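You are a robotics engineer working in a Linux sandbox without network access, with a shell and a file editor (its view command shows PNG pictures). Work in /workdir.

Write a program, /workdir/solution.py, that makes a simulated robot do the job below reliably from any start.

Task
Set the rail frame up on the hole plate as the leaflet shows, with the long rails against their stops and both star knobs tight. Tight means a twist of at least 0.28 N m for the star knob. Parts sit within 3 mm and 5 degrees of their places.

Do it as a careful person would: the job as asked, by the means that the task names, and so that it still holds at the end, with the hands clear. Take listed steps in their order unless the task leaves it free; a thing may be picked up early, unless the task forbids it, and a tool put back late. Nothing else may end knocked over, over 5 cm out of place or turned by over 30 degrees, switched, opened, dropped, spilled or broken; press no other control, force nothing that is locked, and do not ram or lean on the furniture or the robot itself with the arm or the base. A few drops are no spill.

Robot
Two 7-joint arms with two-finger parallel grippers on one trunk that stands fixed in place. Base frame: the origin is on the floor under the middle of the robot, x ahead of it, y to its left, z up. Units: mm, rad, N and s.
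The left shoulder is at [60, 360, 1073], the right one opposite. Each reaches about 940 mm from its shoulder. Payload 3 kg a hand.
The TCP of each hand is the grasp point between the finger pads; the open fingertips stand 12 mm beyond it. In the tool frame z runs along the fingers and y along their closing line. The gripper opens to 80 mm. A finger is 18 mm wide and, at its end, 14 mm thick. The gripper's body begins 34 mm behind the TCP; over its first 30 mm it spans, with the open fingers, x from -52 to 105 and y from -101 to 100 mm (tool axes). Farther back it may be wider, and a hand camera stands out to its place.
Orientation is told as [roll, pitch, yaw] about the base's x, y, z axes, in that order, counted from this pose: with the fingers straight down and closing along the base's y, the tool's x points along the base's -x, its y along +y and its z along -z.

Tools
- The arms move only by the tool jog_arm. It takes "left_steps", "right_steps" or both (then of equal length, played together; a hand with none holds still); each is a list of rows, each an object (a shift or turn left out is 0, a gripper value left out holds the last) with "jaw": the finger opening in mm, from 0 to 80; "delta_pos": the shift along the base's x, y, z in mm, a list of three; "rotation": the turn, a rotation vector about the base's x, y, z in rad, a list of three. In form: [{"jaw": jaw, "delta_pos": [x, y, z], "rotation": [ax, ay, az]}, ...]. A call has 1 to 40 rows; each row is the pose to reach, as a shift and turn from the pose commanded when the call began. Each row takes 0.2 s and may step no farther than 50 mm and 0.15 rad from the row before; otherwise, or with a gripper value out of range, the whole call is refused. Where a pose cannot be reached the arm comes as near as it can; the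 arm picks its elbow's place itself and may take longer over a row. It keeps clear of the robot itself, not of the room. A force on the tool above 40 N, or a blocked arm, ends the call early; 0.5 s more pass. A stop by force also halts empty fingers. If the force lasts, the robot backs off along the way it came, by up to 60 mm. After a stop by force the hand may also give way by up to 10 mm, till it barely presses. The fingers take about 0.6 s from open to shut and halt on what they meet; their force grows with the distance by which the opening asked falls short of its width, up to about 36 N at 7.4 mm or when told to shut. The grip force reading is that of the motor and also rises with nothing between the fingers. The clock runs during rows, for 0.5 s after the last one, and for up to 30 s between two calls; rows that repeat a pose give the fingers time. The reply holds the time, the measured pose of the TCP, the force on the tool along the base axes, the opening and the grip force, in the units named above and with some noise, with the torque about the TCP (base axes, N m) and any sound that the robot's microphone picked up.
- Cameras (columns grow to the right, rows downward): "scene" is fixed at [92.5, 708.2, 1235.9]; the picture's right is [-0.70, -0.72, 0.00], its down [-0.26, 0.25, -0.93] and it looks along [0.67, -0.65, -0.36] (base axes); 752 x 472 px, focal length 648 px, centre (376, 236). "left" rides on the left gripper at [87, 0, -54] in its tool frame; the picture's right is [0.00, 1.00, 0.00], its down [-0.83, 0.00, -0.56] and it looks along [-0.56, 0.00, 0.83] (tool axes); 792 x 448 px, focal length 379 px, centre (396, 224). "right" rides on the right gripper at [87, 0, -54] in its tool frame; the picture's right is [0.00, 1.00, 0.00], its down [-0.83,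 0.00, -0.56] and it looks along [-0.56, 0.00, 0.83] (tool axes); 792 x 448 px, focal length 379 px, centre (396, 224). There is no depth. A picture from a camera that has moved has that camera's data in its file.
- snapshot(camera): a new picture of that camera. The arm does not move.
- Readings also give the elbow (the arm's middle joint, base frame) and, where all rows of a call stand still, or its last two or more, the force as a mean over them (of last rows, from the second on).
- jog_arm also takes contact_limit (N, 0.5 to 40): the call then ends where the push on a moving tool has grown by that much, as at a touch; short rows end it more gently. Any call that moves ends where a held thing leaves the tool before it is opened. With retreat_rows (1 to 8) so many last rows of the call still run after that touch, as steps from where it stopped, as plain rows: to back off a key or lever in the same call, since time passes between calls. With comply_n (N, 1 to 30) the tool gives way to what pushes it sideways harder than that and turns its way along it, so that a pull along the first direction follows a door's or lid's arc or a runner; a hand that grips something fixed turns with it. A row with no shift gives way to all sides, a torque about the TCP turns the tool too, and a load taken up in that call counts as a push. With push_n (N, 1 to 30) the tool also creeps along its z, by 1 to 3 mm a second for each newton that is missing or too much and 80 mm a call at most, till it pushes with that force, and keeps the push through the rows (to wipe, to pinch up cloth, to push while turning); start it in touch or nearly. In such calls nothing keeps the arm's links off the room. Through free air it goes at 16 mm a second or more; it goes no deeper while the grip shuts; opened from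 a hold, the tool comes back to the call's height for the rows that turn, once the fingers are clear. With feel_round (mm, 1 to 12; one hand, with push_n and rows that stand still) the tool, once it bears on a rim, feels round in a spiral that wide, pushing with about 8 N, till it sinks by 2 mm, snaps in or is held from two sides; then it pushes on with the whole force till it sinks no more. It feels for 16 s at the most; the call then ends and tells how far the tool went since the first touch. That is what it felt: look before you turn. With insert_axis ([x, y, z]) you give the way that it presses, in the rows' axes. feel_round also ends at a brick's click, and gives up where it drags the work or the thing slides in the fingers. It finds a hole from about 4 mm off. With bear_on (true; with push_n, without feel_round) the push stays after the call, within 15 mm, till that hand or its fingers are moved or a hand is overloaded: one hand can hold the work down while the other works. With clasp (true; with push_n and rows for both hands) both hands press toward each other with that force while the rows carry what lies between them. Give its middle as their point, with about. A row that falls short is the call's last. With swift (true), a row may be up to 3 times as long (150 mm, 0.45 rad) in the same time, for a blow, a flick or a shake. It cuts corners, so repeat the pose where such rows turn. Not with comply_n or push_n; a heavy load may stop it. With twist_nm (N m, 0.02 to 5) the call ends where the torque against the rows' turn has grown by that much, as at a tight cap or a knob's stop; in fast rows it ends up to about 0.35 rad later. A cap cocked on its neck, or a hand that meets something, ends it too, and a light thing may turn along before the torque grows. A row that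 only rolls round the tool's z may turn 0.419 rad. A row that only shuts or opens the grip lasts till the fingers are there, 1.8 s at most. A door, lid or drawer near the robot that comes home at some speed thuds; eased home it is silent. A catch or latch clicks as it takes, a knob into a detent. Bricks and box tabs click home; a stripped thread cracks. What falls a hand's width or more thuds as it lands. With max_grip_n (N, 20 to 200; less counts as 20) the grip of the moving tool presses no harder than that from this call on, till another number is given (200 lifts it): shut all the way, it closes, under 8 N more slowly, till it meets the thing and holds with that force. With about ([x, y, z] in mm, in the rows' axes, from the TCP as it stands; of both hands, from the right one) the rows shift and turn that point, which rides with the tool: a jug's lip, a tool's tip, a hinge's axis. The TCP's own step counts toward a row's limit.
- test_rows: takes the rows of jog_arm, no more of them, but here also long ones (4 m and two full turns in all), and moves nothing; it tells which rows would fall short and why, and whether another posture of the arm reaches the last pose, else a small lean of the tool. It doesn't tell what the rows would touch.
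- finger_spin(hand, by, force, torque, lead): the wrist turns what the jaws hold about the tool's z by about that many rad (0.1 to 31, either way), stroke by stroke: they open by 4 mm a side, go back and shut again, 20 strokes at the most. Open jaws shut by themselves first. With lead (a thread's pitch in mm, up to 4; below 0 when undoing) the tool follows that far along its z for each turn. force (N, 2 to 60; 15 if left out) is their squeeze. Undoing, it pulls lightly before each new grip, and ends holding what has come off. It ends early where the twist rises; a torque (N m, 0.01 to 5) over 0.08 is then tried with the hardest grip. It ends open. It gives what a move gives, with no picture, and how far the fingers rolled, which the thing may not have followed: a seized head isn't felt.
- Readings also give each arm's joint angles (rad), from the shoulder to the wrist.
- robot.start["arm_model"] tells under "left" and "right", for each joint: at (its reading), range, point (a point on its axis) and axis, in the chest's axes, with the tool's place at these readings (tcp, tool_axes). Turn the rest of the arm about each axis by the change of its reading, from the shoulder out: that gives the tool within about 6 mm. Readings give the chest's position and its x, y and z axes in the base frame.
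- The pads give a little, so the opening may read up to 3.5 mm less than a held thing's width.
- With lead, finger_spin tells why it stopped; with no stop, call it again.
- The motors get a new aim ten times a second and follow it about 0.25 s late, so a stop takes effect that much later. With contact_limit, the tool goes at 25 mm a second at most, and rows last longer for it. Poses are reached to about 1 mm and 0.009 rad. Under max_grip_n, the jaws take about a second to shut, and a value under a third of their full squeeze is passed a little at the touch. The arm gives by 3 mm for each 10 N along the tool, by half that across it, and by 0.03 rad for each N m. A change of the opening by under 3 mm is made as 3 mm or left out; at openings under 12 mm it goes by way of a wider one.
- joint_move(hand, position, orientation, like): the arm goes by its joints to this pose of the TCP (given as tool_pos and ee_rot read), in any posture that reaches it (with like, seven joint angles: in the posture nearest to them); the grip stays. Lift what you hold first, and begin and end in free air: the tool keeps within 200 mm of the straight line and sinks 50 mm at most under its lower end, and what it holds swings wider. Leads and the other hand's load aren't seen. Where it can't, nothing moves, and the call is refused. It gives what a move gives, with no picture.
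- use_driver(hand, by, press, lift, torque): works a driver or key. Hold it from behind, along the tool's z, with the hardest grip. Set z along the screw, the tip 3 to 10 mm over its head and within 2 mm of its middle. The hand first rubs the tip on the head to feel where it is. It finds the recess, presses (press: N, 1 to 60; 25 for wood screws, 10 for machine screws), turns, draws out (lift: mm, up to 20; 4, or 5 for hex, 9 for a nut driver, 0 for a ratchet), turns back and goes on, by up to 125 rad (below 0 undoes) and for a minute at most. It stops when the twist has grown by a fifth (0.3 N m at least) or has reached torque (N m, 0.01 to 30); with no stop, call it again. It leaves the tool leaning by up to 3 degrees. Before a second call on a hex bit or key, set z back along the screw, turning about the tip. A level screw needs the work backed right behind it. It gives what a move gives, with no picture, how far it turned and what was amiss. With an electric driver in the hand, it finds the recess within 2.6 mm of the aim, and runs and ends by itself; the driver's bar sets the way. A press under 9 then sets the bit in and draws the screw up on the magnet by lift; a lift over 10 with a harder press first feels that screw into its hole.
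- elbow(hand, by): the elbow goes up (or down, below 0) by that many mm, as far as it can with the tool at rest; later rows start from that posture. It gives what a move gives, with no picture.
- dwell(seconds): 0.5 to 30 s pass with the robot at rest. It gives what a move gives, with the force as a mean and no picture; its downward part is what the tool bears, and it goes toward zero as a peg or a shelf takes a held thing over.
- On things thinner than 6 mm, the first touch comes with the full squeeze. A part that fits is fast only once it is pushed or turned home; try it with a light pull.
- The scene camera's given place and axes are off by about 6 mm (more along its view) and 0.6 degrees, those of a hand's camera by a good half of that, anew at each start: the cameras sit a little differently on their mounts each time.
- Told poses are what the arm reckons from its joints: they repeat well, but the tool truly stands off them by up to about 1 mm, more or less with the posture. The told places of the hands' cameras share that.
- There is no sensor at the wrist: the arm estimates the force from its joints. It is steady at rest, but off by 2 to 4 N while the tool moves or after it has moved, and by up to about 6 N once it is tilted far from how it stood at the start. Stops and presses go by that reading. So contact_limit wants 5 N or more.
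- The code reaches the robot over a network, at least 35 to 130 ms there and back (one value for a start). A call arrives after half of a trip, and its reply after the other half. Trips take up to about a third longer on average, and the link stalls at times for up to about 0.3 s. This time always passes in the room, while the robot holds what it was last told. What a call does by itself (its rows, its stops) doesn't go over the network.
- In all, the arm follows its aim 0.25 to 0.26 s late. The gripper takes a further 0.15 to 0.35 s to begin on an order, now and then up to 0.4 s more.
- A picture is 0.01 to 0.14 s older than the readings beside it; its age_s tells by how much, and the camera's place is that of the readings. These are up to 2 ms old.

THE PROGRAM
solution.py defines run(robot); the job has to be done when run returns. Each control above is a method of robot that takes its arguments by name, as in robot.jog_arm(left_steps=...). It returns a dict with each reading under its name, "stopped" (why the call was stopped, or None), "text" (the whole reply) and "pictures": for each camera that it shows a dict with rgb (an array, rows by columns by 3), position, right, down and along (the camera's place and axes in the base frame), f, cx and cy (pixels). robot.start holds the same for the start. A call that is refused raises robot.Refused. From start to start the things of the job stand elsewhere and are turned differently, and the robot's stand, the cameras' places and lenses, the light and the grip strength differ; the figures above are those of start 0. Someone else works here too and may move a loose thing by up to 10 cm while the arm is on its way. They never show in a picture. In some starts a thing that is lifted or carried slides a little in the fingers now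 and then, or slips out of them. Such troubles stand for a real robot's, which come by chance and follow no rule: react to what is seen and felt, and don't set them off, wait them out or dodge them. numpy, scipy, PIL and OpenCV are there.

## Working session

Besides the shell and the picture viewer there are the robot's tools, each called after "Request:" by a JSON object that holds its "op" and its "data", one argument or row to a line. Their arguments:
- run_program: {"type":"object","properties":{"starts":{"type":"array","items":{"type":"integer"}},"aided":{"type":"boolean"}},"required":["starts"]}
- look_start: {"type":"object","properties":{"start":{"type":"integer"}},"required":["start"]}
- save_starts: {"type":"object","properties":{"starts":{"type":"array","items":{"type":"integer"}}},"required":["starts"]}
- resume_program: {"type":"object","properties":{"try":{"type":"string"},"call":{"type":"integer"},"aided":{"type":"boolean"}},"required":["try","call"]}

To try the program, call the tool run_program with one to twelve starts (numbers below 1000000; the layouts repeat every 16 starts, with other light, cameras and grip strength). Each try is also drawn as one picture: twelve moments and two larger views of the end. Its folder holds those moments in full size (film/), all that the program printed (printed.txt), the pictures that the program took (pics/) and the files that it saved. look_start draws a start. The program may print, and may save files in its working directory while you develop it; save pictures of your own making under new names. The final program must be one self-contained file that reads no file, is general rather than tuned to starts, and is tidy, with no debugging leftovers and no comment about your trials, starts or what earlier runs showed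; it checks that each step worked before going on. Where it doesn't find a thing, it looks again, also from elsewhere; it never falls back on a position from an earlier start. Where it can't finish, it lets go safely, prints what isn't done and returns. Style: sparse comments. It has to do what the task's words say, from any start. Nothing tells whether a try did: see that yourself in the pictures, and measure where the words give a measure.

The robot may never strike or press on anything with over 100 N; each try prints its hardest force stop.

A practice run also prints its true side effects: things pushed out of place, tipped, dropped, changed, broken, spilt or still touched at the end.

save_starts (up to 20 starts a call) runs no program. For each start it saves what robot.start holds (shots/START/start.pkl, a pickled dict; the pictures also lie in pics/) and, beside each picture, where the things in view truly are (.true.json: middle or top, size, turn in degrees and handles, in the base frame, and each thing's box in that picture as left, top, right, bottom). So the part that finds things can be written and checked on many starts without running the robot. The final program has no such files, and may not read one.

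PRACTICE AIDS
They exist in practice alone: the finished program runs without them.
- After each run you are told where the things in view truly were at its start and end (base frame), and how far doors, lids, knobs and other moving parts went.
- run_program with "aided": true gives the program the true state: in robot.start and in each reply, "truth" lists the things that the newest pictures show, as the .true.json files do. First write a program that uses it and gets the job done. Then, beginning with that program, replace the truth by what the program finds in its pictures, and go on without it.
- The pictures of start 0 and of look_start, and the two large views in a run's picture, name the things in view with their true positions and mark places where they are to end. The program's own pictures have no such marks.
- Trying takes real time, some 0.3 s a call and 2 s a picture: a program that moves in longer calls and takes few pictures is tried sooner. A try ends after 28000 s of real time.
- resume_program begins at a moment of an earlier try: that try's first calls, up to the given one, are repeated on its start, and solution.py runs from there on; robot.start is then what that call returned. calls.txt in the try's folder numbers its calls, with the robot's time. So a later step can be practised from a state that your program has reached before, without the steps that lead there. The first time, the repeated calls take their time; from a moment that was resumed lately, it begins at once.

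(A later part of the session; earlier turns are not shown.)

```bash
cd /workdir && cat src/i_job.py
```

```text
# ---------------------------------------------------------------- moving a part

# Shifts along the pads, for a part that does not go in where it was seen to fit.
PROBES = (0, 0, 1.3, -1.3, 2.6, -2.6)


class Fitter(Bench):
    """Takes single parts from where they lie to where they belong."""

    def plan(self, part, start, place, grips, margin=MARGIN):
        """How to take a part to a place in one grip: (hand, grip, tool at the start, tool at the place)."""
        here, there = self.cloud(start, part), self.cloud(place, part)
        for hand in self.hands_by(start[1, 3]):
            best, least = None, np.inf
            for grip in sorted(grips, key=lambda grip: grip.cost):
                if grip.cost >= least:
                    break
                cost, take = best_tool(hand, start, part.shape, grip, here, margin)
                if grip.cost + cost < least:
                    more, put = best_tool(hand, place, part.shape, grip, there)
                    if grip.cost + cost + more < least:
                        best, least = (hand, grip, take, put), grip.cost + cost + more
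            if best:
                return best
        return None

    def close_on(self, hand, part, grip, tool):
        """Shuts the fingers; true if they then hold something as wide as the part."""
        if abs(hand.set_jaw(0) - grip.width + 1) > 2.6:
            hand.set_jaw(grip.jaw)
            return False
        hand.grip = shifted(inverse(tool) @ part.pose, (inverse(hand.tool) @ tool)[:3, 3] * [1, 0, 1])
        hand.part, hand.width, hand.source, part.pose = part, grip.width, (part.pose, tool), None
        return True

    def approach(self, hand, part, tool, jaw):
        """Goes above a pose and measures the part once more; false if it is not as it was thought to be.

        The fingers may hide much of it, so a part that other views have just shown unmoved is trusted.
        """
        self.other(hand).park()
        before, confirmed, part.confirmed = part.pose, part.confirmed, False
        hand.travel(raised(tool, 42), jaw=jaw)
        if not self.refind(hand.look(), part) and not confirmed:
            self.search(part, before)
            part.confirmed = apart(before, part.pose) < 3
            return False
        return apart(before, part.pose) < 4 and askew(before, part.pose) < 0.12

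    def grasp(self, hand, part, grip, tool):
        """Closes the fingers on a part; false, with the part's place brought up to date, if that fails."""
        before = part.pose
        if not self.approach(hand, part, tool, grip.jaw):
            return False
        tool = part.pose @ inverse(before) @ tool
        hand.settle(raised(tool, 20), within=1.0)
        if hand.feel_to(tool) > 2.5:
            tips = lattice(0, np.array([-1, 1]) * (grip.jaw / 2 + 7), 12)
            self.felt = np.vstack([self.felt, apply(hand.tool, tips)])
        elif self.close_on(hand, part, grip, tool):
            return True
        hand.move(raised(tool, 42), step=20)
        self.search(part, part.pose)
        return False

    def lift(self, part, plan):
        hand, grip, take, _ = plan
        if self.grasp(hand, part, grip, take):
            self.felt = self.felt[:0]
            hand.move(raised(hand.tool, 27), step=9)
        return bool(hand.part)

    def carry(self, hand, T):
        """Takes the held part to a pose, no higher than it takes to clear what lies on the way."""
        def cells(points):
            return tuple(np.clip(points[:, :2] / 5 + 150, 0, 299).astype(int).T)

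        if sum(part.pose is None for part in self.parts) == 1:
            points, ground = self.obstacles(hand.part), np.zeros((300, 300))
            np.maximum.at(ground, cells(points), points[:, 2])
            ground = cv2.dilate(ground, np.ones((9, 9), np.uint8))
            body = np.vstack([apply(hand.grip, hand.part.shape.cloud), hand_cloud(np.eye(4), hand.width)])
            way = [hand.tool] + [hand.within_reach(P) for P in hand.between(hand.tool, T, 22)]
            bodies = (apply(raised(P, -P[2, 3]), body) for P in way)
            gap = 12 + 0.04 * hand.part.shape.length
            needed = np.minimum([(ground[cells(points)] + gap - points[:, 2]).max() for points in bodies], CRUISE)
            needed[[0, -1]] = np.maximum(needed[[0, -1]], [hand.tool[2, 3], T[2, 3]])
            rows = np.arange(len(way))
            heights = (needed - 12 * np.maximum(np.abs(rows[:, None] - rows) - 1, 0)).max(1)
            way = [raised(P, z - P[2, 3]) for P, z in zip(way, heights)]
            if hand.move(way[0], *way, way[-1], T) not in (None, 'out of reach'):
                raise Setback(f'the {hand.part.shape.name} met something on its way')
        if hand.miss(T) > 4:
            hand.travel(T)

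    def held_over(self, hand, place):
        """The tool's pose that puts the held part on a place in the grip that it has, or None."""
        grip, above = Grip(hand.width, 0, 0), raised(place, 3)
        grip.tool = inverse(hand.grip)
        cost, put = best_tool(hand, above, hand.part.shape, grip, self.cloud(above, hand.part))
        return raised(put, -3) if cost < np.inf else None

    def fetch(self, part, place, upright=False):
        """Takes a part up in a grip that suits its place; returns the hand and its pose at that place."""
        shape = part.shape
        usual = [grip for grip in GRIPS[shape] if grip.square and (not upright or grip.tool[2, 2] < -0.999)]

        def plan_from(T):
            fallen = lean(T) > 0.6
            return self.plan(part, T, place, usual) or fallen and self.plan(part, T, T, FALLEN_GRIPS[shape])

        for _ in range(10):
            plan = plan_from(part.pose)
            if not plan:
                helped = self.relay(part, plan_from) or self.nudge(part, plan_from)
                if not (helped or self.relay(part, plan_from, TIGHT)):
                    self.felt = self.felt[:0]
                    part.lose(part.pose)
                    raise Setback(f'there is no way to grip the {shape.name}')
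            elif self.lift(part, plan):
                hand, grip, _, put = plan
                if grip not in usual:
                    hand = self.hand_over(hand, part)
                    put = self.held_over(hand, place)
                if put is not None and (not upright or put[2, 2] < -0.999):
                    return hand, put
                self.put_aside(hand)
        raise Setback(f'the {shape.name} could not be taken')

    def free_spots(self, part, fallen=False):
        """Places where a part may be set down for a while: upright, and if it has fallen also on its side."""
        shape = part.shape
        levels, yaws = [(-182, y, TABLE) for y in (-10, -70, 50, -130, 110, -190, 170)], [QUARTER]
        if shape.length < 100:
            levels, yaws = levels + [(-70, 0, 0), (60, 0, 0)], yaws + [0]
        if shape in PEGS:
            spots = [pose([x, y, -20]) for x in (-100, -50) for y in (-25, 25)]
        else:
            spots = [pose(level, turn(z=yaw)) for level in levels for yaw in yaws]
        if fallen:
            lying = shifted(shape.on_side(), -apply(shape.on_side(), shape.height / 2 * UP) * [1, 1, 0])
            spots += [pose(level, turn(z=yaw + end)) @ lying for level in levels for yaw in yaws for end in (0, np.pi)]
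        return [T for T in spots if self.room(part, T) > 5]

    def relay(self, part, suits, margin=MARGIN):
        """Moves a part in any grip to a spot that suits the next one; false if there is no way to one."""
        shape, here = part.shape, self.cloud(part.pose, part)
        grips = [grip for grip in GRIPS[shape] + FALLEN_GRIPS[shape] + MAKESHIFT_GRIPS[shape]
                 if any(best_tool(hand, part.pose, shape, grip, here, margin)[0] < np.inf for hand in self.hands)]
        for spot in self.free_spots(part, fallen=lean(part.pose) > 0.6):
            plan = apart(spot, part.pose) > 5 and self.plan(part, part.pose, spot, grips, margin)
            if plan and suits(spot):
                if self.lift(part, plan):
                    self.set_down(plan[0], spot, plan[3])
                return True
        return False

    def hooks(self, part):
        """Ways to draw a part aside with an edge of the shut fingertips: (hand, tool, shift), the shortest first."""
        shape, T = part.shape, part.pose
        around, own = np.split(self.cloud(T, part), [-len(shape.cloud)])
        middle = apply(T, shape.height / 2 * UP)
        level = own[:, 2].max() - 3.5 if isinstance(shape, Block) or shape is WASHER else middle[2]
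        turns = np.pi / 6 * np.array([3, -3, 0, 6, 2, -2, 4, -4, 1, -1, 5, -5])
        for way, angle in itertools.product((20, 32, 45, 70), heading(T) + turns):
            back = turn(z=angle)[:, 0]
            shift = -way * back
            if (middle + shift)[0] < -205 or min(self.room(part, shifted(T, k * shift)) - 2 * k for k in (0.5, 1)) < -1:
                continue
            for hand, tilt, flip in itertools.product(self.hands_by(T[1, 3]), (0.35, 0.1, 0.6, -0.25), (1, -1)):
                gap = ((own - middle) @ back + np.tan(max(tilt, 0)) * (own[:, 2] - level)).max() + 1.3
                edge = pose([*(middle + gap * back)[:2], level], aim(angle + np.pi * (flip < 0), flip * tilt))
                tool = edge @ pose([9 * flip, 0, -12])
                stations = [shifted(tool, k * shift + 4 * UP) for k in (0, 0.5, 1)]
                if all(hand.reaches(P) and clearance(P, 0, around, TABLE + 4) > 0 for P in stations):
                    yield hand, tool, shift
                    break

    def nudge(self, part, suits):
        """Draws a part out to where it suits a grip, or tips a washer off its edge; false if there is no way to."""
        before, hooks = part.pose, list(self.hooks(part))
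        if not hooks:
            return False
        if part.shape is WASHER and lean(before) > 1.2:
            hand, tool, shift = max(hooks, key=lambda hook: abs(unit(hook[2]) @ before[:3, 2]).round(1))
        else:
            toward_robot = min(hooks, key=lambda hook: hook[2][0])
            hand, tool, shift = next((hook for hook in hooks if suits(shifted(before, hook[2]))), toward_robot)
        note('nudge', part.shape.name, shift, tool[:3, 2])  #D
        if self.approach(hand, part, tool, jaw=0):
            tool = part.pose @ inverse(before) @ tool
            hand.settle(raised(tool, 10 + 10 * isinstance(part.shape, Turned)))
            hand.feel_to(tool, step=2, force=6)
            hand.feel_to(shifted(hand.tool, shift), step=4, force=12)
            hand.move(raised(hand.tool, 30), step=10)
            self.search(part, shifted(before, shift))
        return True

    def hand_over(self, giver, part):
        """Rights a part that was taken as it lay, by passing it to the other hand; returns that hand."""
        taker = self.other(giver)
        giver.grip = held_at(giver.look(), part.shape, giver.grip)
        plan = meeting(giver, taker, self.cloud(pose([-70, 0, TABLE]), part))
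        if plan is None:
            raise Setback(f'the {part.shape.name} cannot be passed from hand to hand')
        given, tool, grip = plan
        note('meeting', given[:3, 3], given[:3, 2], tool[:3, 3], tool[:3, 2], giver.wrist(given), taker.wrist(tool))  #D
        self.carry(giver, given)
        tool = giver.tool @ inverse(given) @ tool
        taker.travel(drawn_back(tool, 130), jaw=grip.jaw)
        taker.move(drawn_back(tool, 30), step=25)
        where = giver.tool @ giver.grip
        overlay(taker.look(), part.shape, where, 'meet')  #D
        part.pose = where
        passed = taker.feel_to(tool) < 2.5 and self.close_on(taker, part, grip, tool)
        empty, part.pose, taker.source = giver if passed else taker, None, None
        empty.part = None
        empty.set_jaw(empty.read('opening') + 11 * passed)
        empty.move(drawn_back(empty.tool, 30), step=8)
        empty.move(drawn_back(empty.tool, 100))
        empty.park()
        if not passed:
            raise Setback(f'the other hand did not get hold of the {part.shape.name}')
        return taker

    def aimed(self, hand, place):
        """The tool's pose that puts the held part on a place, by a fresh look at both."""
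        picture = hand.look()
        hand.grip = held_at(picture, hand.part.shape, hand.grip)
        offset = plate_offset(picture)
        note('plate offset', offset)  #D
        return shifted(turned_like(place, hand.tool @ hand.grip, hand.part.shape), offset) @ inverse(hand.grip)

    def thread_on(self, hand, place, put, entry):
        """Lowers the held part into a hole or slot, or over a stud, that it meets `entry` above its place.

        A fingertip may meet the bar under a washer, which then slides down the rest of the stud by itself.
        """
        slack = 7.5 if hand.part.shape is WASHER else 3
        self.carry(hand, raised(put, entry + 12))
        for probe in PROBES:
            tool = self.aimed(hand, place)
            first = shifted(tool, probe * unit(np.cross(tool[:3, 1], UP)))
            hand.settle(raised(first, entry + 4))
            if hand.feel_to(raised(first, entry - 6), step=2.0) < 2.5 and hand.feel_to(first, step=3.5) < slack:
                return
            hand.move(raised(tool, entry + 12), step=8)
        raise Setback(f'the {hand.part.shape.name} does not go into its place')

    def let_go(self, hand):
        part, hand.part = hand.part, None
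        part.pose = hand.tool @ hand.grip
        hand.set_jaw(hand.width + 11)
        hand.move(raised(hand.tool, 42), step=15)

    def set_down(self, hand, spot, put):
        part = hand.part
        if part.shape in PEGS and lean(spot) < 0.3:
            self.thread_on(hand, spot, put, 20)
        else:
            self.carry(hand, raised(put, 25))
            hand.feel_to(self.aimed(hand, spot), step=3.5, force=7)
        self.let_go(hand)
        part.pose = turned_like(spot, part.pose, part.shape)
        if not self.refind(hand.look(), part):
            self.search(part, spot)

    def put_aside(self, hand):
        """Sets what a hand holds down on a free spot, or else where it came from."""
        part = hand.part
        for spot in self.free_spots(part, fallen=True):
            put = self.held_over(hand, spot)
            if put is not None:
                return self.set_down(hand, spot, put)
        if hand.source is None:
            raise Trouble(f'there is no room to set the {part.shape.name} down')
        self.set_down(hand, *hand.source)

    def measure(self, picture, part, place, rise=2.0):
        """How far a part is seen to be off its place: a shift and a turn, endless if it is not seen there."""
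        shape = part.shape
        guess = turned_like(place, part.pose, shape)
        T, score = locate([picture], shape, guess, resting(1.5, rise), self.covers(place, part))
        shift, twist = T[:3, 3] - place[:3, 3] - plate_offset(picture), wrap(heading(T) - heading(guess))
        note('sits', shape.name, shift, round(1000 * twist), round(score, 2))  #D
        overlay(picture, shape, T, 'sits')  #D
        if not convincing(shape, score):
            return np.full(3, np.inf), np.inf
        part.pose = shifted(spun(guess, twist), shift * (np.abs(shift) > 1.5))
        return shift, twist * isinstance(shape, Block)

    def sits(self, picture, part, place):
        shift, twist = self.measure(picture, part, place)
        return np.abs(shift).max() < 2.2 and abs(twist) < 0.07

    def bring(self, part, place, entry):
        """Sets a part on a place and makes sure, by a second look if need be, that it sits there."""
        hand, put = self.fetch(part, place)
        self.thread_on(hand, place, put, entry)
        self.let_go(hand)
        if not self.sits(hand.look(), part, place):
            if not self.sits(self.overview(*place[:2, 3], CRUISE, hand=hand), part, place):
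                part.lose(place)
                raise Setback(f'the {part.shape.name} does not sit on its place')


# ---------------------------------------------------------------- the job

PIN_HOLES = ((100, 125), (-100, -125), (-100, 125), (50, 175), (-50, 175), (100, -125))
RAIL_X, END_STOP, KNOB_SEAT = 67.5, 162.5, 50.0
KNOB_TWIST = 0.5  # N m, well over the 0.28 that counts as tight


def rail_at(x, y, skew=0.0, roll=0.0):
    """A long rail's pose on the plate with its left end at (x, y), that end swung away by `skew`."""
    return pose([x, y, 0], turn(z=QUARTER - skew) @ turn(x=roll)) @ pose([-LONG_RAIL.length / 2, 0, 0])


class Job(Fitter):
    def steps(self):
        sides = list(zip(('left', 'right'), STUDS))
        steps = [('finding the parts', self.survey)]
        steps += [(f'stop pin {n}', self.set_part, PIN, pose([*xy, -20])) for n, xy in enumerate(PIN_HOLES, 1)]
        steps += [('earth post', self.set_part, POST, pose([0, -175, -20]))]
        steps += [(f'{side} short rail', self.set_part, SHORT_RAIL, stud) for side, stud in sides]
        steps += [('far long rail', self.set_far_rail), ('near long rail', self.set_near_rail),
                  ('long rails against their stops', self.seat_rails)]
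        steps += [(f'{side} clamp bar', self.set_part, BAR, raised(stud, 30)) for side, stud in sides]
        steps += [(f'{side} washer', self.set_part, WASHER, raised(stud, 42)) for side, stud in sides]
        steps += [('long rails still against their stops', self.check_rails)]
        steps += [(f'{side} star knob', self.set_knob, stud) for side, stud in sides]
        return steps + [('the last check', self.inspect)]

    def persist(self, step, *arguments):
        for _ in range(6):
            try:
                for hand in self.hands:
                    if hand.part:
                        self.put_aside(hand)
                return step(*arguments)
            except Setback as setback:
                print(f'Setback: {setback}.')
                note('SETBACK', setback)  #D
        raise Trouble('it failed six times')

    def loose(self, shape, axis=0):
        """The next part of a kind: one that went missing, else the nearest or the rightmost."""
        parts = [part for part in self.parts if part.shape is shape and part.place is None]
        for part in parts:
            if part.lost is not None:
                self.search(part, part.lost)
                return part
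        if all(part.pose is None for part in parts):
            self.search(parts[0], np.eye(4))
        return min((part for part in parts if part.pose is not None), key=lambda part: part.pose[axis, 3])

    def placed(self, shape):
        return [part for part in self.parts if part.shape is shape and part.place is not None]

    def set_part(self, shape, place):
        part = self.loose(shape)
        self.bring(part, place, 20 if shape in PEGS else STUD.height - place[2, 3])
        part.place = place

    def set_far_rail(self):
        """The far slot's middle is out of reach, so the rail is laid into the slot's right end and slid on."""
        part = self.loose(LONG_RAIL, axis=1)
        if abs(part.pose[0, 3] - RAIL_X) > 6 or abs(part.pose[2, 3]) > 3 or lean(part.pose) > 0.05:
            self.bring(part, rail_at(75.9, 8, 0.067), 38)
        self.slide(part, RAIL_X)
        part.place = rail_at(RAIL_X, END_STOP)

    def slide(self, part, x):
        """Takes a long rail by its right end and steers it past short rail and side pin to the end pin.

        Its inner edge is kept up, so that it does not catch in the plate's holes.
        """
        hand, grip, out = self.right, Grip(40, 28, 0.46, along=-151), np.sign(x)
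        part.pose = turned_like(part.pose, rail_at(0, 0), LONG_RAIL)
        end = part.pose[1, 3] + LONG_RAIL.length / 2
        if not self.grasp(hand, part, grip, part.pose @ grip.tool):
            raise Setback('the long rail could not be gripped at its end')
        for aside, y, skew in ((3.5, 70, 0.02), (-1.0, 105, -0.002), (-0.5, 156, 0)):
            for roll in (0.025, 0.05, 0.08) if y > end else ():
                way = raised(rail_at(x + out * aside, y, out * skew, out * roll), 0.3 + 20 * roll) @ inverse(hand.grip)
                if hand.feel_to(way) < 3:
                    break
                hand.move(shifted(way, [0, hand.tool[1, 3] - way[1, 3] - 18, 0]), step=4)
        hand.move(shifted(hand.tool, [0, 10, 0]), step=1.0, contact_limit=8)
        self.let_go(hand)
        note('end at', part.pose[:3, 3])  #D
        part.pose = pose([*part.pose[:2, 3], 0], turn(z=heading(part.pose)))
        if part.pose[1, 3] + LONG_RAIL.length / 2 < END_STOP - 10:
            raise Setback('the long rail stuck on its way')

    def set_near_rail(self):
        part, place = self.loose(LONG_RAIL), rail_at(-RAIL_X - 0.6, END_STOP - 15)
        hand, put = self.fetch(part, place)
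        self.thread_on(hand, place, put, 38)
        hand.move(shifted(hand.tool, [0.3, 8, 0.6]), step=4)
        hand.move(shifted(hand.tool, [0, 12, 0]), step=1.0, contact_limit=8)
        self.let_go(hand)
        note('end at', part.pose[:3, 3])  #D
        part.place = rail_at(-RAIL_X, END_STOP)

    def rail_gaps(self):
        """How far each long rail is from its side pins, at the worse one, and from its end pin."""
        pictures, gaps = [self.overview(0, -10, 150)], {}
        for part in self.placed(LONG_RAIL):
            shift, twist = self.measure(pictures[0], part, part.place)
            if twist == np.inf:
                shift, twist = self.measure(self.overview(-30, -60, 190), part, part.place)
            if twist == np.inf or abs(shift[2]) > 3:
                raise Setback('a long rail is not seen in its slot')
            gaps[part] = abs(shift[0]) + 125 * abs(twist), -shift[1]
        return gaps

    def push(self, start, way, jaw):
        """Sets the fingers down beside a rail and presses it slowly that way, till it gives no more."""
        hand = self.right
        hand.travel(raised(start, 25), jaw=jaw)
        if hand.feel_to(start) < 3:
            hand.move(shifted(start, way), step=0.6, contact_limit=10)
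            hand.move(start, step=3)

    def seat_rails(self):
        for part, (_, short) in self.rail_gaps().items():
            x = part.place[0, 3]
            if short > 8:
                self.slide(part, x)
            self.push(pose([x, -186, 32], aim(0, 0.2)), [0, 14, 0], jaw=0)
        for part in self.placed(LONG_RAIL):
            self.push(pose([0, -25, 26], aim(-QUARTER, 0)), [7 * np.sign(part.place[0, 3]), 0, 0], jaw=60)
        if np.max(list(self.rail_gaps().values())) > 1.3:
            raise Setback('a long rail is not against its stops')

    def check_rails(self):
        if np.max(list(self.rail_gaps().values())) > 1.0:
            self.seat_rails()

    def set_knob(self, stud):
        """Runs a knob down till its twist ends the spin, then turns it with the hardest grip till it stands."""
        part = next((part for part in self.placed(KNOB) if apart(part.place, stud) < 1), None) or self.start_knob(stud)
        hand = self.hands_by(stud[1, 3])[0]
        self.other(hand).park()
        for _ in range(9):
            self.straddle(hand, part)
            if self.spin(hand) and part.pose[2, 3] < KNOB_SEAT + 4:
                break
        self.straddle(hand, part)
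        for _ in range(14):
            if self.firm_stroke(hand, part) < 0.08:
                hand.move(raised(hand.tool, 42), step=15)
                if abs(part.pose[2, 3] - KNOB_SEAT) < 2:
                    return
                break
        raise Setback('the star knob is not tight on its washer')

    def start_knob(self, stud):
        part, place = self.loose(KNOB), raised(stud, STUD.height)
        hand, put = self.fetch(part, place, upright=True)
        self.carry(hand, raised(put, 12))
        for _ in range(3):
            tool = self.aimed(hand, place)
            if lean(tool) < np.pi - 0.05 or hand.grip[2, 3] > KNOB.height + 1:
                raise Setback('the star knob has slid in the fingers')
            hand.settle(raised(tool, 3))
            hand.move(raised(tool, -7), step=1, contact_limit=6)
            note('knob touch', (hand.tool @ hand.grip)[:3, 3])  #D
            if hand.tool[2, 3] > tool[2, 3] - 2.7:
                hand.play([{}] * 2, push_n=8, feel_round=3)
            note('knob base', (hand.tool @ hand.grip)[:3, 3])  #D
            if hand.tool[2, 3] < tool[2, 3] - 2.7:
                hand.part, part.pose, part.place = None, hand.tool @ hand.grip, raised(stud, KNOB_SEAT)
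                self.spin(hand)
                return part
            hand.move(raised(tool, 12), step=4)
        raise Setback('the star knob does not go over its stud')

    def spin(self, hand):
        return hand.call('finger_spin', hand=hand.name, by=14, force=20, torque=KNOB_TWIST, lead=1.5)

    def straddle(self, hand, part):
        """Measures how far down and round a knob is, and sets the open fingers to its lobes."""
        stud = raised(part.place, -KNOB_SEAT)
        if apart(hand.tool, stud) > 5:
            hand.travel(pose([*stud[:2, 3], CRUISE], aim(hand.side * QUARTER, 0)), jaw=62)
        for _ in range(2):
            picture = hand.look()
            guesses = [raised(spun(stud, heading(part.pose)), z) for z in (50, 54, 58, 62)]
            T, score = max((locate([picture], KNOB, T, resting(0.6, 3.0)) for T in guesses), key=lambda found: found[1])
            note('knob', T[:3, 3], round(heading(T), 3), round(score, 2), plate_offset(picture))  #D
            overlay(picture, KNOB, T, 'knob')  #D
            if score > 0.4:
                break
            hand.move(spun(raised(hand.tool, 15), 0.4), step=15, jaw=62)
        else:
            part.lose(stud)
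            raise Setback('the star knob is not on its stud')
        part.pose = raised(spun(stud, heading(T)), T[2, 3])
        tools = [spun(part.pose, angle) @ GRIPS[KNOB][0].tool for angle in spins(KNOB, GRIPS[KNOB][0])]
        tool = min(tools, key=lambda T: abs(hand.wrist(T)[1] - 0.85))
        hand.move(pose(hand.tool[:3, 3], tool[:3, :3]))
        if hand.feel_to(tool, step=4) > 2.5:
            raise Setback('the fingers do not get round the star knob')

    def firm_stroke(self, hand, part):
        """Turns a knob with the hardest grip; returns how far it is seen to have followed."""
        before = heading(part.pose)
        hand.play([{'jaw': 0.0}] * 2, max_grip_n=200)
        hand.play([{'rotation': [0, 0, -0.04 * row]} for row in range(1, 16)])
        note('   twist', hand.read('moment'))  #D
        hand.set_jaw(62)
        self.straddle(hand, part)
        return (before - heading(part.pose) + 0.15) % KNOB.period - 0.15

    def inspect(self):
        """Looks once more at everything that can be seen, from up to three sides."""
        doubtful = [part for shape in (PIN, POST, LONG_RAIL, BAR, KNOB) for part in self.placed(shape)]
        for x, y in ((0, -100), (0, 100), (-70, 10), (60, -40)):
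            if doubtful:
                picture = self.overview(x, y, 170)
                doubtful = [part for part in doubtful if not self.sits(picture, part, part.place)]
        if doubtful:
            raise Trouble('not seen in place: ' + ', '.join(part.shape.name for part in doubtful))

    def stand_down(self):
        """Leaves both hands empty and clear of the work."""
        for hand in self.hands:
            for action in (self.put_aside, self.lower_and_open, Hand.park):
                if hand.part or action is Hand.park:
                    try:
                        action(hand)
                    except (Trouble, hand.robot.Refused) as trouble:
                        print(f'While clearing away: {trouble}.')

    def lower_and_open(self, hand):
        hand.feel_to(raised(hand.tool, TABLE - hand.tool[2, 3]))
        self.let_go(hand)
```

```bash
cd /workdir && cat src/a_head.py src/b_shapes.py src/f_hand.py
```

```text
"""Sets the rail frame up on the hole plate, in the order of the leaflet.

Both hand cameras are calibrated on the plate's hole grid. Every part is found by fitting its
outline to a picture, is measured again in the fingers, and is checked after it is let go.
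Poses are 4 x 4 matrices in mm, counted from the middle of the plate's top: x away from the
robot, y to its left. A part's origin is the middle of its underside.
"""
import contextlib
import itertools

import cv2
import numpy as np
from scipy.optimize import least_squares
from scipy.spatial.transform import Rotation

UP = np.array([0.0, 0.0, 1.0])
QUARTER = np.pi / 2
TABLE = -28.0
FINGERS_DOWN = np.diag([-1.0, 1.0, -1.0])


class Trouble(Exception):
    """The job cannot go on."""


class Setback(Trouble):
    """A step did not work out, but may be tried again."""


# ---------------------------------------------------------------- poses

def turn(x=0.0, y=0.0, z=0.0):
    return Rotation.from_rotvec([x, y, z]).as_matrix()


def rotvec(R):
    return Rotation.from_matrix(R).as_rotvec()


def pose(p=(0, 0, 0), R=np.eye(3)):
    T = np.eye(4)
    T[:3, :3], T[:3, 3] = R, p
    return T


def inverse(T):
    return pose(-T[:3, :3].T @ T[:3, 3], T[:3, :3].T)


def apply(T, points):
    return np.asarray(points, float) @ T[:3, :3].T + T[:3, 3]


def shifted(T, shift):
    return pose(T[:3, 3] + shift, T[:3, :3])


def raised(T, height):
    return shifted(T, height * UP)


def spun(T, angle):
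    return T @ pose(R=turn(z=angle))


def drawn_back(T, distance):
    return T @ pose([0, 0, -distance])


def moved_in(frame, change, T):
    return frame @ change @ inverse(frame) @ T


def heading(T):
    return np.arctan2(T[1, 0], T[0, 0])


def apart(A, B):
    return np.linalg.norm(A[:2, 3] - B[:2, 3])


def askew(A, B):
    return np.linalg.norm(rotvec(A[:3, :3] @ B[:3, :3].T))


def lean(T):
    return np.arccos(np.clip(T[2, 2], -1, 1))


def wrap(angle, period=2 * np.pi):
    return (angle + period / 2) % period - period / 2


def unit(v):
    return v / (np.linalg.norm(v, axis=-1, keepdims=True) + 1e-12)


def aim(yaw, tilt):
    """Tool axes: `yaw` is where the camera stands from the fingers, `tilt` raises that side."""
    return turn(z=yaw) @ turn(y=-tilt) @ turn(z=np.pi) @ FINGERS_DOWN


# ---------------------------------------------------------------- shapes

def circle(radius, z=0.0, count=56):
    a = np.linspace(0, 2 * np.pi, count, endpoint=False)
    return np.c_[radius * np.cos(a), radius * np.sin(a), np.full(count, float(z))]


def lattice(xs, ys, zs):
    return np.stack(np.meshgrid(xs, ys, zs, indexing='ij'), -1).reshape(-1, 3).astype(float)


def line(a, b, group, spacing=3.0):
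    count = max(2, int(np.linalg.norm(np.subtract(b, a)) / spacing))
    along = unit(np.subtract(b, a, dtype=float))
    return np.c_[np.linspace(a, b, count + 2)[1:-1], np.tile([*along, group], (count, 1))]


def box_points(low, high, spacing):
    return lattice(*(np.linspace(a, b, int((b - a) / spacing) + 2) for a, b in zip(low, high)))


def loop(points, group=None):
    quarters = 4 * np.arange(len(points)) // len(points)
    along = unit(np.roll(points, -1, 0) - np.roll(points, 1, 0))
    return np.c_[points, along, quarters if group is None else np.full(len(points), group)]


class Shape:
    """A kind of part. `edges` has rows of a point, a direction and the side that it belongs to.

    `core` is the height of the middle of a strong colour that it shows however it has fallen.
    """
    MARCH = np.cumsum(np.linspace(0.9, 4.0, 22))
    rounded = core = None

    def hides(self, points, eye):
        along = points[:, None] + unit(eye - points)[:, None] * self.MARCH[:, None]
        return (self.depth(along) > 0.12).any(1)

    def outline(self, eye):
        rows = np.vstack([self.edges, *self.flanks(eye)])
        points = rows[:, :3]
        faint = (points[:, 2] == self.rounded) & (self.depth(points + 3 * unit(points - eye)) > 0.3)
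        return rows[~self.hides(points, eye) & ~faint]

    def flanks(self, eye):
        return []

    def on_side(self):
        """The pose in which it lies fallen over on a level at height 0."""
        T = pose(R=turn(*self.tumble))
        return raised(T, -apply(T, self.cloud)[:, 2].min())


class Turned(Shape):
    LOBE_DEPTH = 2.8

    def __init__(self, name, colour, profile, rims, bores=(), lobes=0, rounded=None, lying=QUARTER, core=None):
        self.name, self.colour, self.lobes, self.rounded, self.core = name, colour, lobes, rounded, core
        self.tumble = (0, lying)
        self.z, self.r = np.array(profile, float).T
        self.height = self.z[-1]
        self.length = self.width = 2 * self.r.max()
        self.period = 2 * np.pi / lobes if lobes else 0.0
        self.edges = np.vstack([loop(self.rim(*profile[i])) for i in rims]
                               + [loop(circle(r, z, 28), 4) for z, r in bores])
        self.skin = np.vstack([circle(0.7 * r, z, 12) for z, r in profile[rims[0]:]])
        between = [(z, np.interp(z, self.z, self.r)) for z in np.arange(7, self.height - 3, 7)]
        self.cloud = np.vstack([circle(r, z, 16) for z, r in profile + between] + [self.height * UP])

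    def lobed(self, radius):
        return (radius > 15) * bool(self.lobes)

    def rim(self, z, radius):
        points = circle(radius, z, 84 if self.lobes else 56)
        wave = np.sin(self.lobes / 2 * np.arctan2(points[:, 1], points[:, 0])) ** 2
        points[:, :2] *= 1 - self.lobed(radius) * self.LOBE_DEPTH / radius * wave[:, None]
        return points

    def depth(self, points):
        z = points[..., 2]
        radius = np.interp(z, self.z, self.r)
        inward = radius - self.LOBE_DEPTH * self.lobed(radius) - np.hypot(points[..., 0], points[..., 1])
        return np.minimum(inward, np.minimum(z, self.height - z))

    def flanks(self, eye):
        lines, away = [], np.hypot(*eye[:2])
        for z0, z1, r, r1 in zip(self.z, self.z[1:], self.r, self.r[1:]):
            if r == r1 < away and z1 - z0 > 5 and not self.lobed(r):
                for a in np.arctan2(eye[1], eye[0]) + np.arccos(r / away) * np.array([-1, 1]):
                    ends = ([r * np.cos(a), r * np.sin(a), z] for z in (z0, z1))
                    lines.append(line(*ends, a // (np.pi / 2) % 4, 1.5))
        return lines


class Block(Shape):
    def __init__(self, name, colour, length, width, height, hole=0.0, bevel=0.0):
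        self.name, self.colour, self.period = name, colour, np.pi
        self.length, self.width, self.height = length, width, height
        self.tumble = (QUARTER, 0)
        self.half = np.array([length, width - 2 * bevel, height]) / 2
        corners = np.array([[1, 1], [-1, 1], [-1, -1], [1, -1]]) * self.half[:2]
        lines = [loop(circle(hole / 2, height, 28), 4)] if hole else []
        for side, (a, b) in enumerate(zip(corners, np.roll(corners, 1, 0))):
            spacing = max(2.0, np.linalg.norm(a - b) / 50)
            lines += [line([*a, height], [*b, height], side, spacing),
                      line([*a, 0], [*b, 0], side, 3 * spacing), line([*a, 0], [*a, height], side, 7.0)]
        self.edges = np.vstack(lines)
        self.skin = lattice(np.linspace(-0.45, 0.45, 30) * length, np.array([-0.3, 0.3]) * width, height)
        sides = (np.linspace(-n / 2, n / 2, int(n / 9) + 2) for n in (length, width))
        self.cloud = lattice(*sides, [0, height])

    def depth(self, points):
        return (self.half - np.abs(points - self.half * UP)).min(-1)


SHANK = [(0, 6.85), (1.1, 7.85), (20, 7.85)]
PIN = Turned('stop pin', 'blue', SHANK + [(20, 12.5), (53, 12.5), (58, 10)], rims=(3, 4, 5, 1), rounded=53,
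             core=39)
POST = Turned('earth post', 'orange', SHANK + [(20, 13), (28, 13), (28, 8), (54, 8), (54, 11), (62, 11), (64, 9)],
              rims=(3, 4, 7, 8, 9, 1), lying=1.63, core=32)
WASHER = Turned('washer', 'grey', [(0, 14.5), (0.5, 15), (7.3, 15), (8, 14.5)], rims=(1, 3), bores=[(0, 6), (8, 6)])
KNOB = Turned('star knob', 'black', [(0, 11), (20, 11), (20, 18), (23, 21), (32, 21), (35, 18)],
              rims=(0, 3, 4, 5), bores=[(0, 5)], lobes=7, lying=1.2, core=5)
STUD = Turned('stud', 'grey', [(0, 5), (62, 5), (63, 4)], rims=(1, 2))
SHORT_RAIL = Block('short rail', 'bright', 93, 40, 30, hole=11, bevel=0.6)
LONG_RAIL = Block('long rail', 'bright', 324, 40, 30, bevel=0.6)
BAR = Block('clamp bar', 'orange', 160, 25, 12, hole=11)
RACK = Block('pin rack', None, 194, 94, 26)
PLATE = Block('plate', None, 250, 400, 28)
LEAFLET = Block('leaflet', None, 450, 320, 60)
PEGS = (PIN, POST)


def turned_like(place, T, shape):
    """A place, turned about the part's own upright as nearly like T as its shape allows."""
    twist = heading(inverse(place) @ T)
    return spun(place, twist - wrap(twist, np.pi) if isinstance(shape, Block) else twist)


class Part:
    """`pose` is where it lies, if known; `place` is where it was set; `lost` is where it went missing."""

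    def __init__(self, shape, where=None):
        self.shape, self.pose = shape, where
        self.place = self.lost = None
        self.confirmed = False
        self.finds = []

    def share_inside(self, other):
        skin = self.shape.skin
        points = np.c_[skin[:, :2], np.minimum(np.maximum(skin[:, 2], skin[:, 2].min() + 3), self.shape.height - 3)]
        return np.mean(other.shape.depth(apply(inverse(other.pose) @ self.pose, points)) > 2)

    def clashes(self, other):
        if other.shape is self.shape and apart(other.pose, self.pose) < 0.7 * self.shape.width:
            return True
        return other.shape is not STUD and max(self.share_inside(other), other.share_inside(self)) > 0.2

    def lose(self, near):
        self.pose, self.place, self.lost = None, None, near


# ---------------------------------------------------------------- the hands

HAND_BOXES = [([-21, -102, -100], [21, 102, -34]), ([-53, -23, -85], [-20, 23, -39]),
              ([70, -24, -85], [106, 24, -42]), ([20, -12, -100], [80, 12, -60]),
              ([-55, -55, -260], [55, 55, -90])]
CRUISE = 135.0


def clearance(tool, jaw, cloud, floor=TABLE):
    """The least gap between a hand at this pose and the table or a cloud of points."""
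    low, high = np.array(finger_boxes(jaw) + HAND_BOXES, np.float32).transpose(1, 0, 2)
    middle, half = (low + high) / 2, (high - low) / 2
    gap = (apply(tool, middle)[:, 2] - half @ np.abs(tool[2, :3])).min() - floor
    local = apply(inverse(tool), cloud).astype(np.float32)
    for m, h in zip(middle, half):
        gap = (np.abs(local - m) - h).max(1).min(initial=gap)
    return gap


def hand_cloud(tool, jaw):
    fingers = [box_points(*box, 4.0) for box in finger_boxes(jaw)]
    return apply(tool, np.vstack(fingers + [box_points(*box, 13.0) for box in HAND_BOXES]))


class Hand:
    def __init__(self, robot, name):
        self.robot, self.name = robot, name
        self.side = 1 if name == 'left' else -1
        self.plate = np.eye(4)
        self.mount = np.zeros(6)
        self.bias = np.zeros(3)
        self.reply = robot.start
        self.part = self.grip = self.width = self.source = None

    def read(self, key):
        return self.reply[f'{self.name}_{key}']

    @property
    def tool(self):
        R = Rotation.from_euler('xyz', self.read('ee_rot')).as_matrix() @ FINGERS_DOWN
        return inverse(self.plate) @ pose(np.array(self.read('tool_pos')) - self.bias, R)

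    @property
    def shoulder(self):
        return apply(inverse(self.plate), [60.0, 360.0 * self.side, 1073.0])

    def look(self):
        raw = self.robot.snapshot(camera=self.name)['pictures'][self.name]
        picture = Picture(raw, self.read('opening'), self.mount, self.plate)
        self.bias = self.bias + 0.3 * self.plate[:3, :3] @ (self.tool[:3, 3] - picture.tool[:3, 3])
        return picture

    def wrist(self, T):
        """How far the wrist is from the shoulder at a pose, and about how far its last joint is turned."""
        z = T[:3, 2]
        out = T[:3, 3] - 207 * z - self.shoulder
        radial = out - (out @ z) * z
        stretch = np.hypot(np.linalg.norm(radial) - 88, out @ z)
        roll = self.side * np.arctan2(radial @ T[:3, 1], -radial @ T[:3, 0])
        return stretch, 0.85 + wrap(roll - 0.85)

    def reaches(self, T, longest=713.0):
        stretch, roll = self.wrist(T)
        return stretch < longest and -2.05 < roll < 3.8

    def within_reach(self, T):
        """A pose in free air, drawn toward the shoulder as far as the arm needs."""
        beyond = max(0.0, self.wrist(T)[0] - 712)
        return shifted(T, 1.2 * beyond * unit((self.shoulder - T[:3, 3]) * [1, 1, 0]))

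    def unwound(self, T):
        """A pose as place, yaw and lean, the yaw counted the way that the last joint allows."""
        z = T[:3, 2]
        swing = np.cross(-UP, z)
        swing = unit(swing) * np.arctan2(np.linalg.norm(swing), -z[2])
        yaw = heading(turn(*-swing) @ T[:3, :3] @ FINGERS_DOWN)
        out = T[:3, 3] - self.shoulder
        about = np.arctan2(out[1], out[0]) - self.side * self.wrist(T)[1]
        yaw = about + wrap(yaw - about)
        return np.r_[T[:3, 3], yaw, (turn(z=-yaw) @ swing)[:2]]

    def call(self, control, **arguments):
        self.reply = getattr(self.robot, control)(**arguments)
        log_call(self, control, arguments)  #D
        stopped = self.reply['stopped']
        if self.part and (self.read('opening') < 8 or 'left the tool' in (stopped or '')):
            part, self.part = self.part, None
            part.lose(self.tool)
            raise Setback(f'the {part.shape.name} slipped out of the fingers')
        return stopped

    def play(self, rows, **options):
        return self.call('jog_arm', **{f'{self.name}_steps': rows}, **options)

    def between(self, A, B, step):
        """Poses on the straight way from A to B, a row apart, with a gentle start and end."""
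        a, b = self.unwound(A), self.unwound(B)
        way, angle = np.linalg.norm(b[:3] - a[:3]), abs(b[3] - a[3]) + np.linalg.norm(b[4:] - a[4:])
        count = int(max(way / step, angle / 0.125, (way + 140 * angle) / 45)) + 1
        shares = np.r_[0.5, np.arange(1.5, count), count] if count > 2 and step > 10 else np.arange(1, count + 1)
        stations = a + np.outer(shares / count, b - a)
        return [pose(x[:3], turn(z=x[3]) @ turn(x[4], x[5]) @ FINGERS_DOWN) for x in stations]

    def move(self, *poses, step=45.0, jaw=None, **options):
        """Goes through the poses in straight lines; returns why it stopped short, if it did."""
        start = self.tool
        rows = [T for A, B in zip((start, *poses), poses) for T in self.between(A, B, step)]
        rows = [self.within_reach(T) if T[2, 3] > CRUISE - 5 else T for T in rows + rows[-1:]]
        to_base = self.plate[:3, :3]
        while rows:
            batch, rows = rows[:40], rows[40:]
            steps = [{'delta_pos': (to_base @ (T[:3, 3] - start[:3, 3])).tolist(),
                      'rotation': (to_base @ rotvec(T[:3, :3] @ start[:3, :3].T)).tolist(),
                      **({} if jaw is None else {'jaw': float(jaw)})} for T in batch]
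            stopped = self.play(steps, **options)
            start = batch[-1]
            if stopped or self.miss(start) > 10 or askew(self.tool, start) > 0.1:
                return stopped or 'out of reach'
        return None

    def miss(self, T):
        return np.linalg.norm(self.tool[:3, 3] - T[:3, 3])

    def settle(self, T, within=0.6):
        for _ in range(3):
            touched = self.move(T, step=10, contact_limit=14)
            if touched or apart(self.tool, T) < within and askew(self.tool, T) < 0.008:
                break

    def travel(self, T, jaw=None):
        """Goes to a pose by way of a height that clears everything on the table."""
        T = self.within_reach(T) if T[2, 3] > CRUISE - 5 else T
        for attempt in range(4):
            if attempt == 2:
                self.unwind()
            here = self.tool
            near = apart(here, T) < 12 and askew(here, T) < 0.15
            way = [] if near else [raised(P, CRUISE - P[2, 3]) for P in (here, T) if P[2, 3] < CRUISE - 5]
            if way and here[2, 3] < CRUISE - 5 and jaw is not None:
                self.move(way.pop(0))
            stopped = self.move(*way, T, jaw=jaw)
            if not stopped and self.miss(T) < 4:
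                return
            if stopped not in (None, 'out of reach'):
                break
        raise Setback(f'the {self.name} hand did not get where it was sent')

    def unwind(self):
        """Brings an arm whose joints have run to their ends back into the posture in which it began."""
        here = self.tool
        self.move(raised(here, max(0, CRUISE - here[2, 3])), pose([-230, here[1, 3], 260], here[:3, :3]))
        if self.tool[2, 3] > CRUISE - 5:
            position, orientation, like = (self.robot.start[f'{self.name}_{key}']
                                           for key in ('tool_pos', 'ee_rot', 'joint angles'))
            with contextlib.suppress(self.robot.Refused):
                self.call('joint_move', hand=self.name, position=position, orientation=orientation, like=like)

    def feel_to(self, T, step=5.0, force=9.0):
        """Moves gently till it is there or touches something; returns how far it is from the pose."""
        for _ in range(3):
            before = self.miss(T)
            if not self.move(T, step=step, contact_limit=force) or not 1.5 < self.miss(T) < before - 1.5:
                break
        return self.miss(T)

    def set_jaw(self, jaw):
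        self.play([{'jaw': float(jaw)}] * 2)
        return self.read('opening')

    def park(self):
        T = pose([-310, 490 * self.side, 260], aim(self.side * -0.9, 0.1))
        if self.miss(T) > 20:
            self.travel(T)
```

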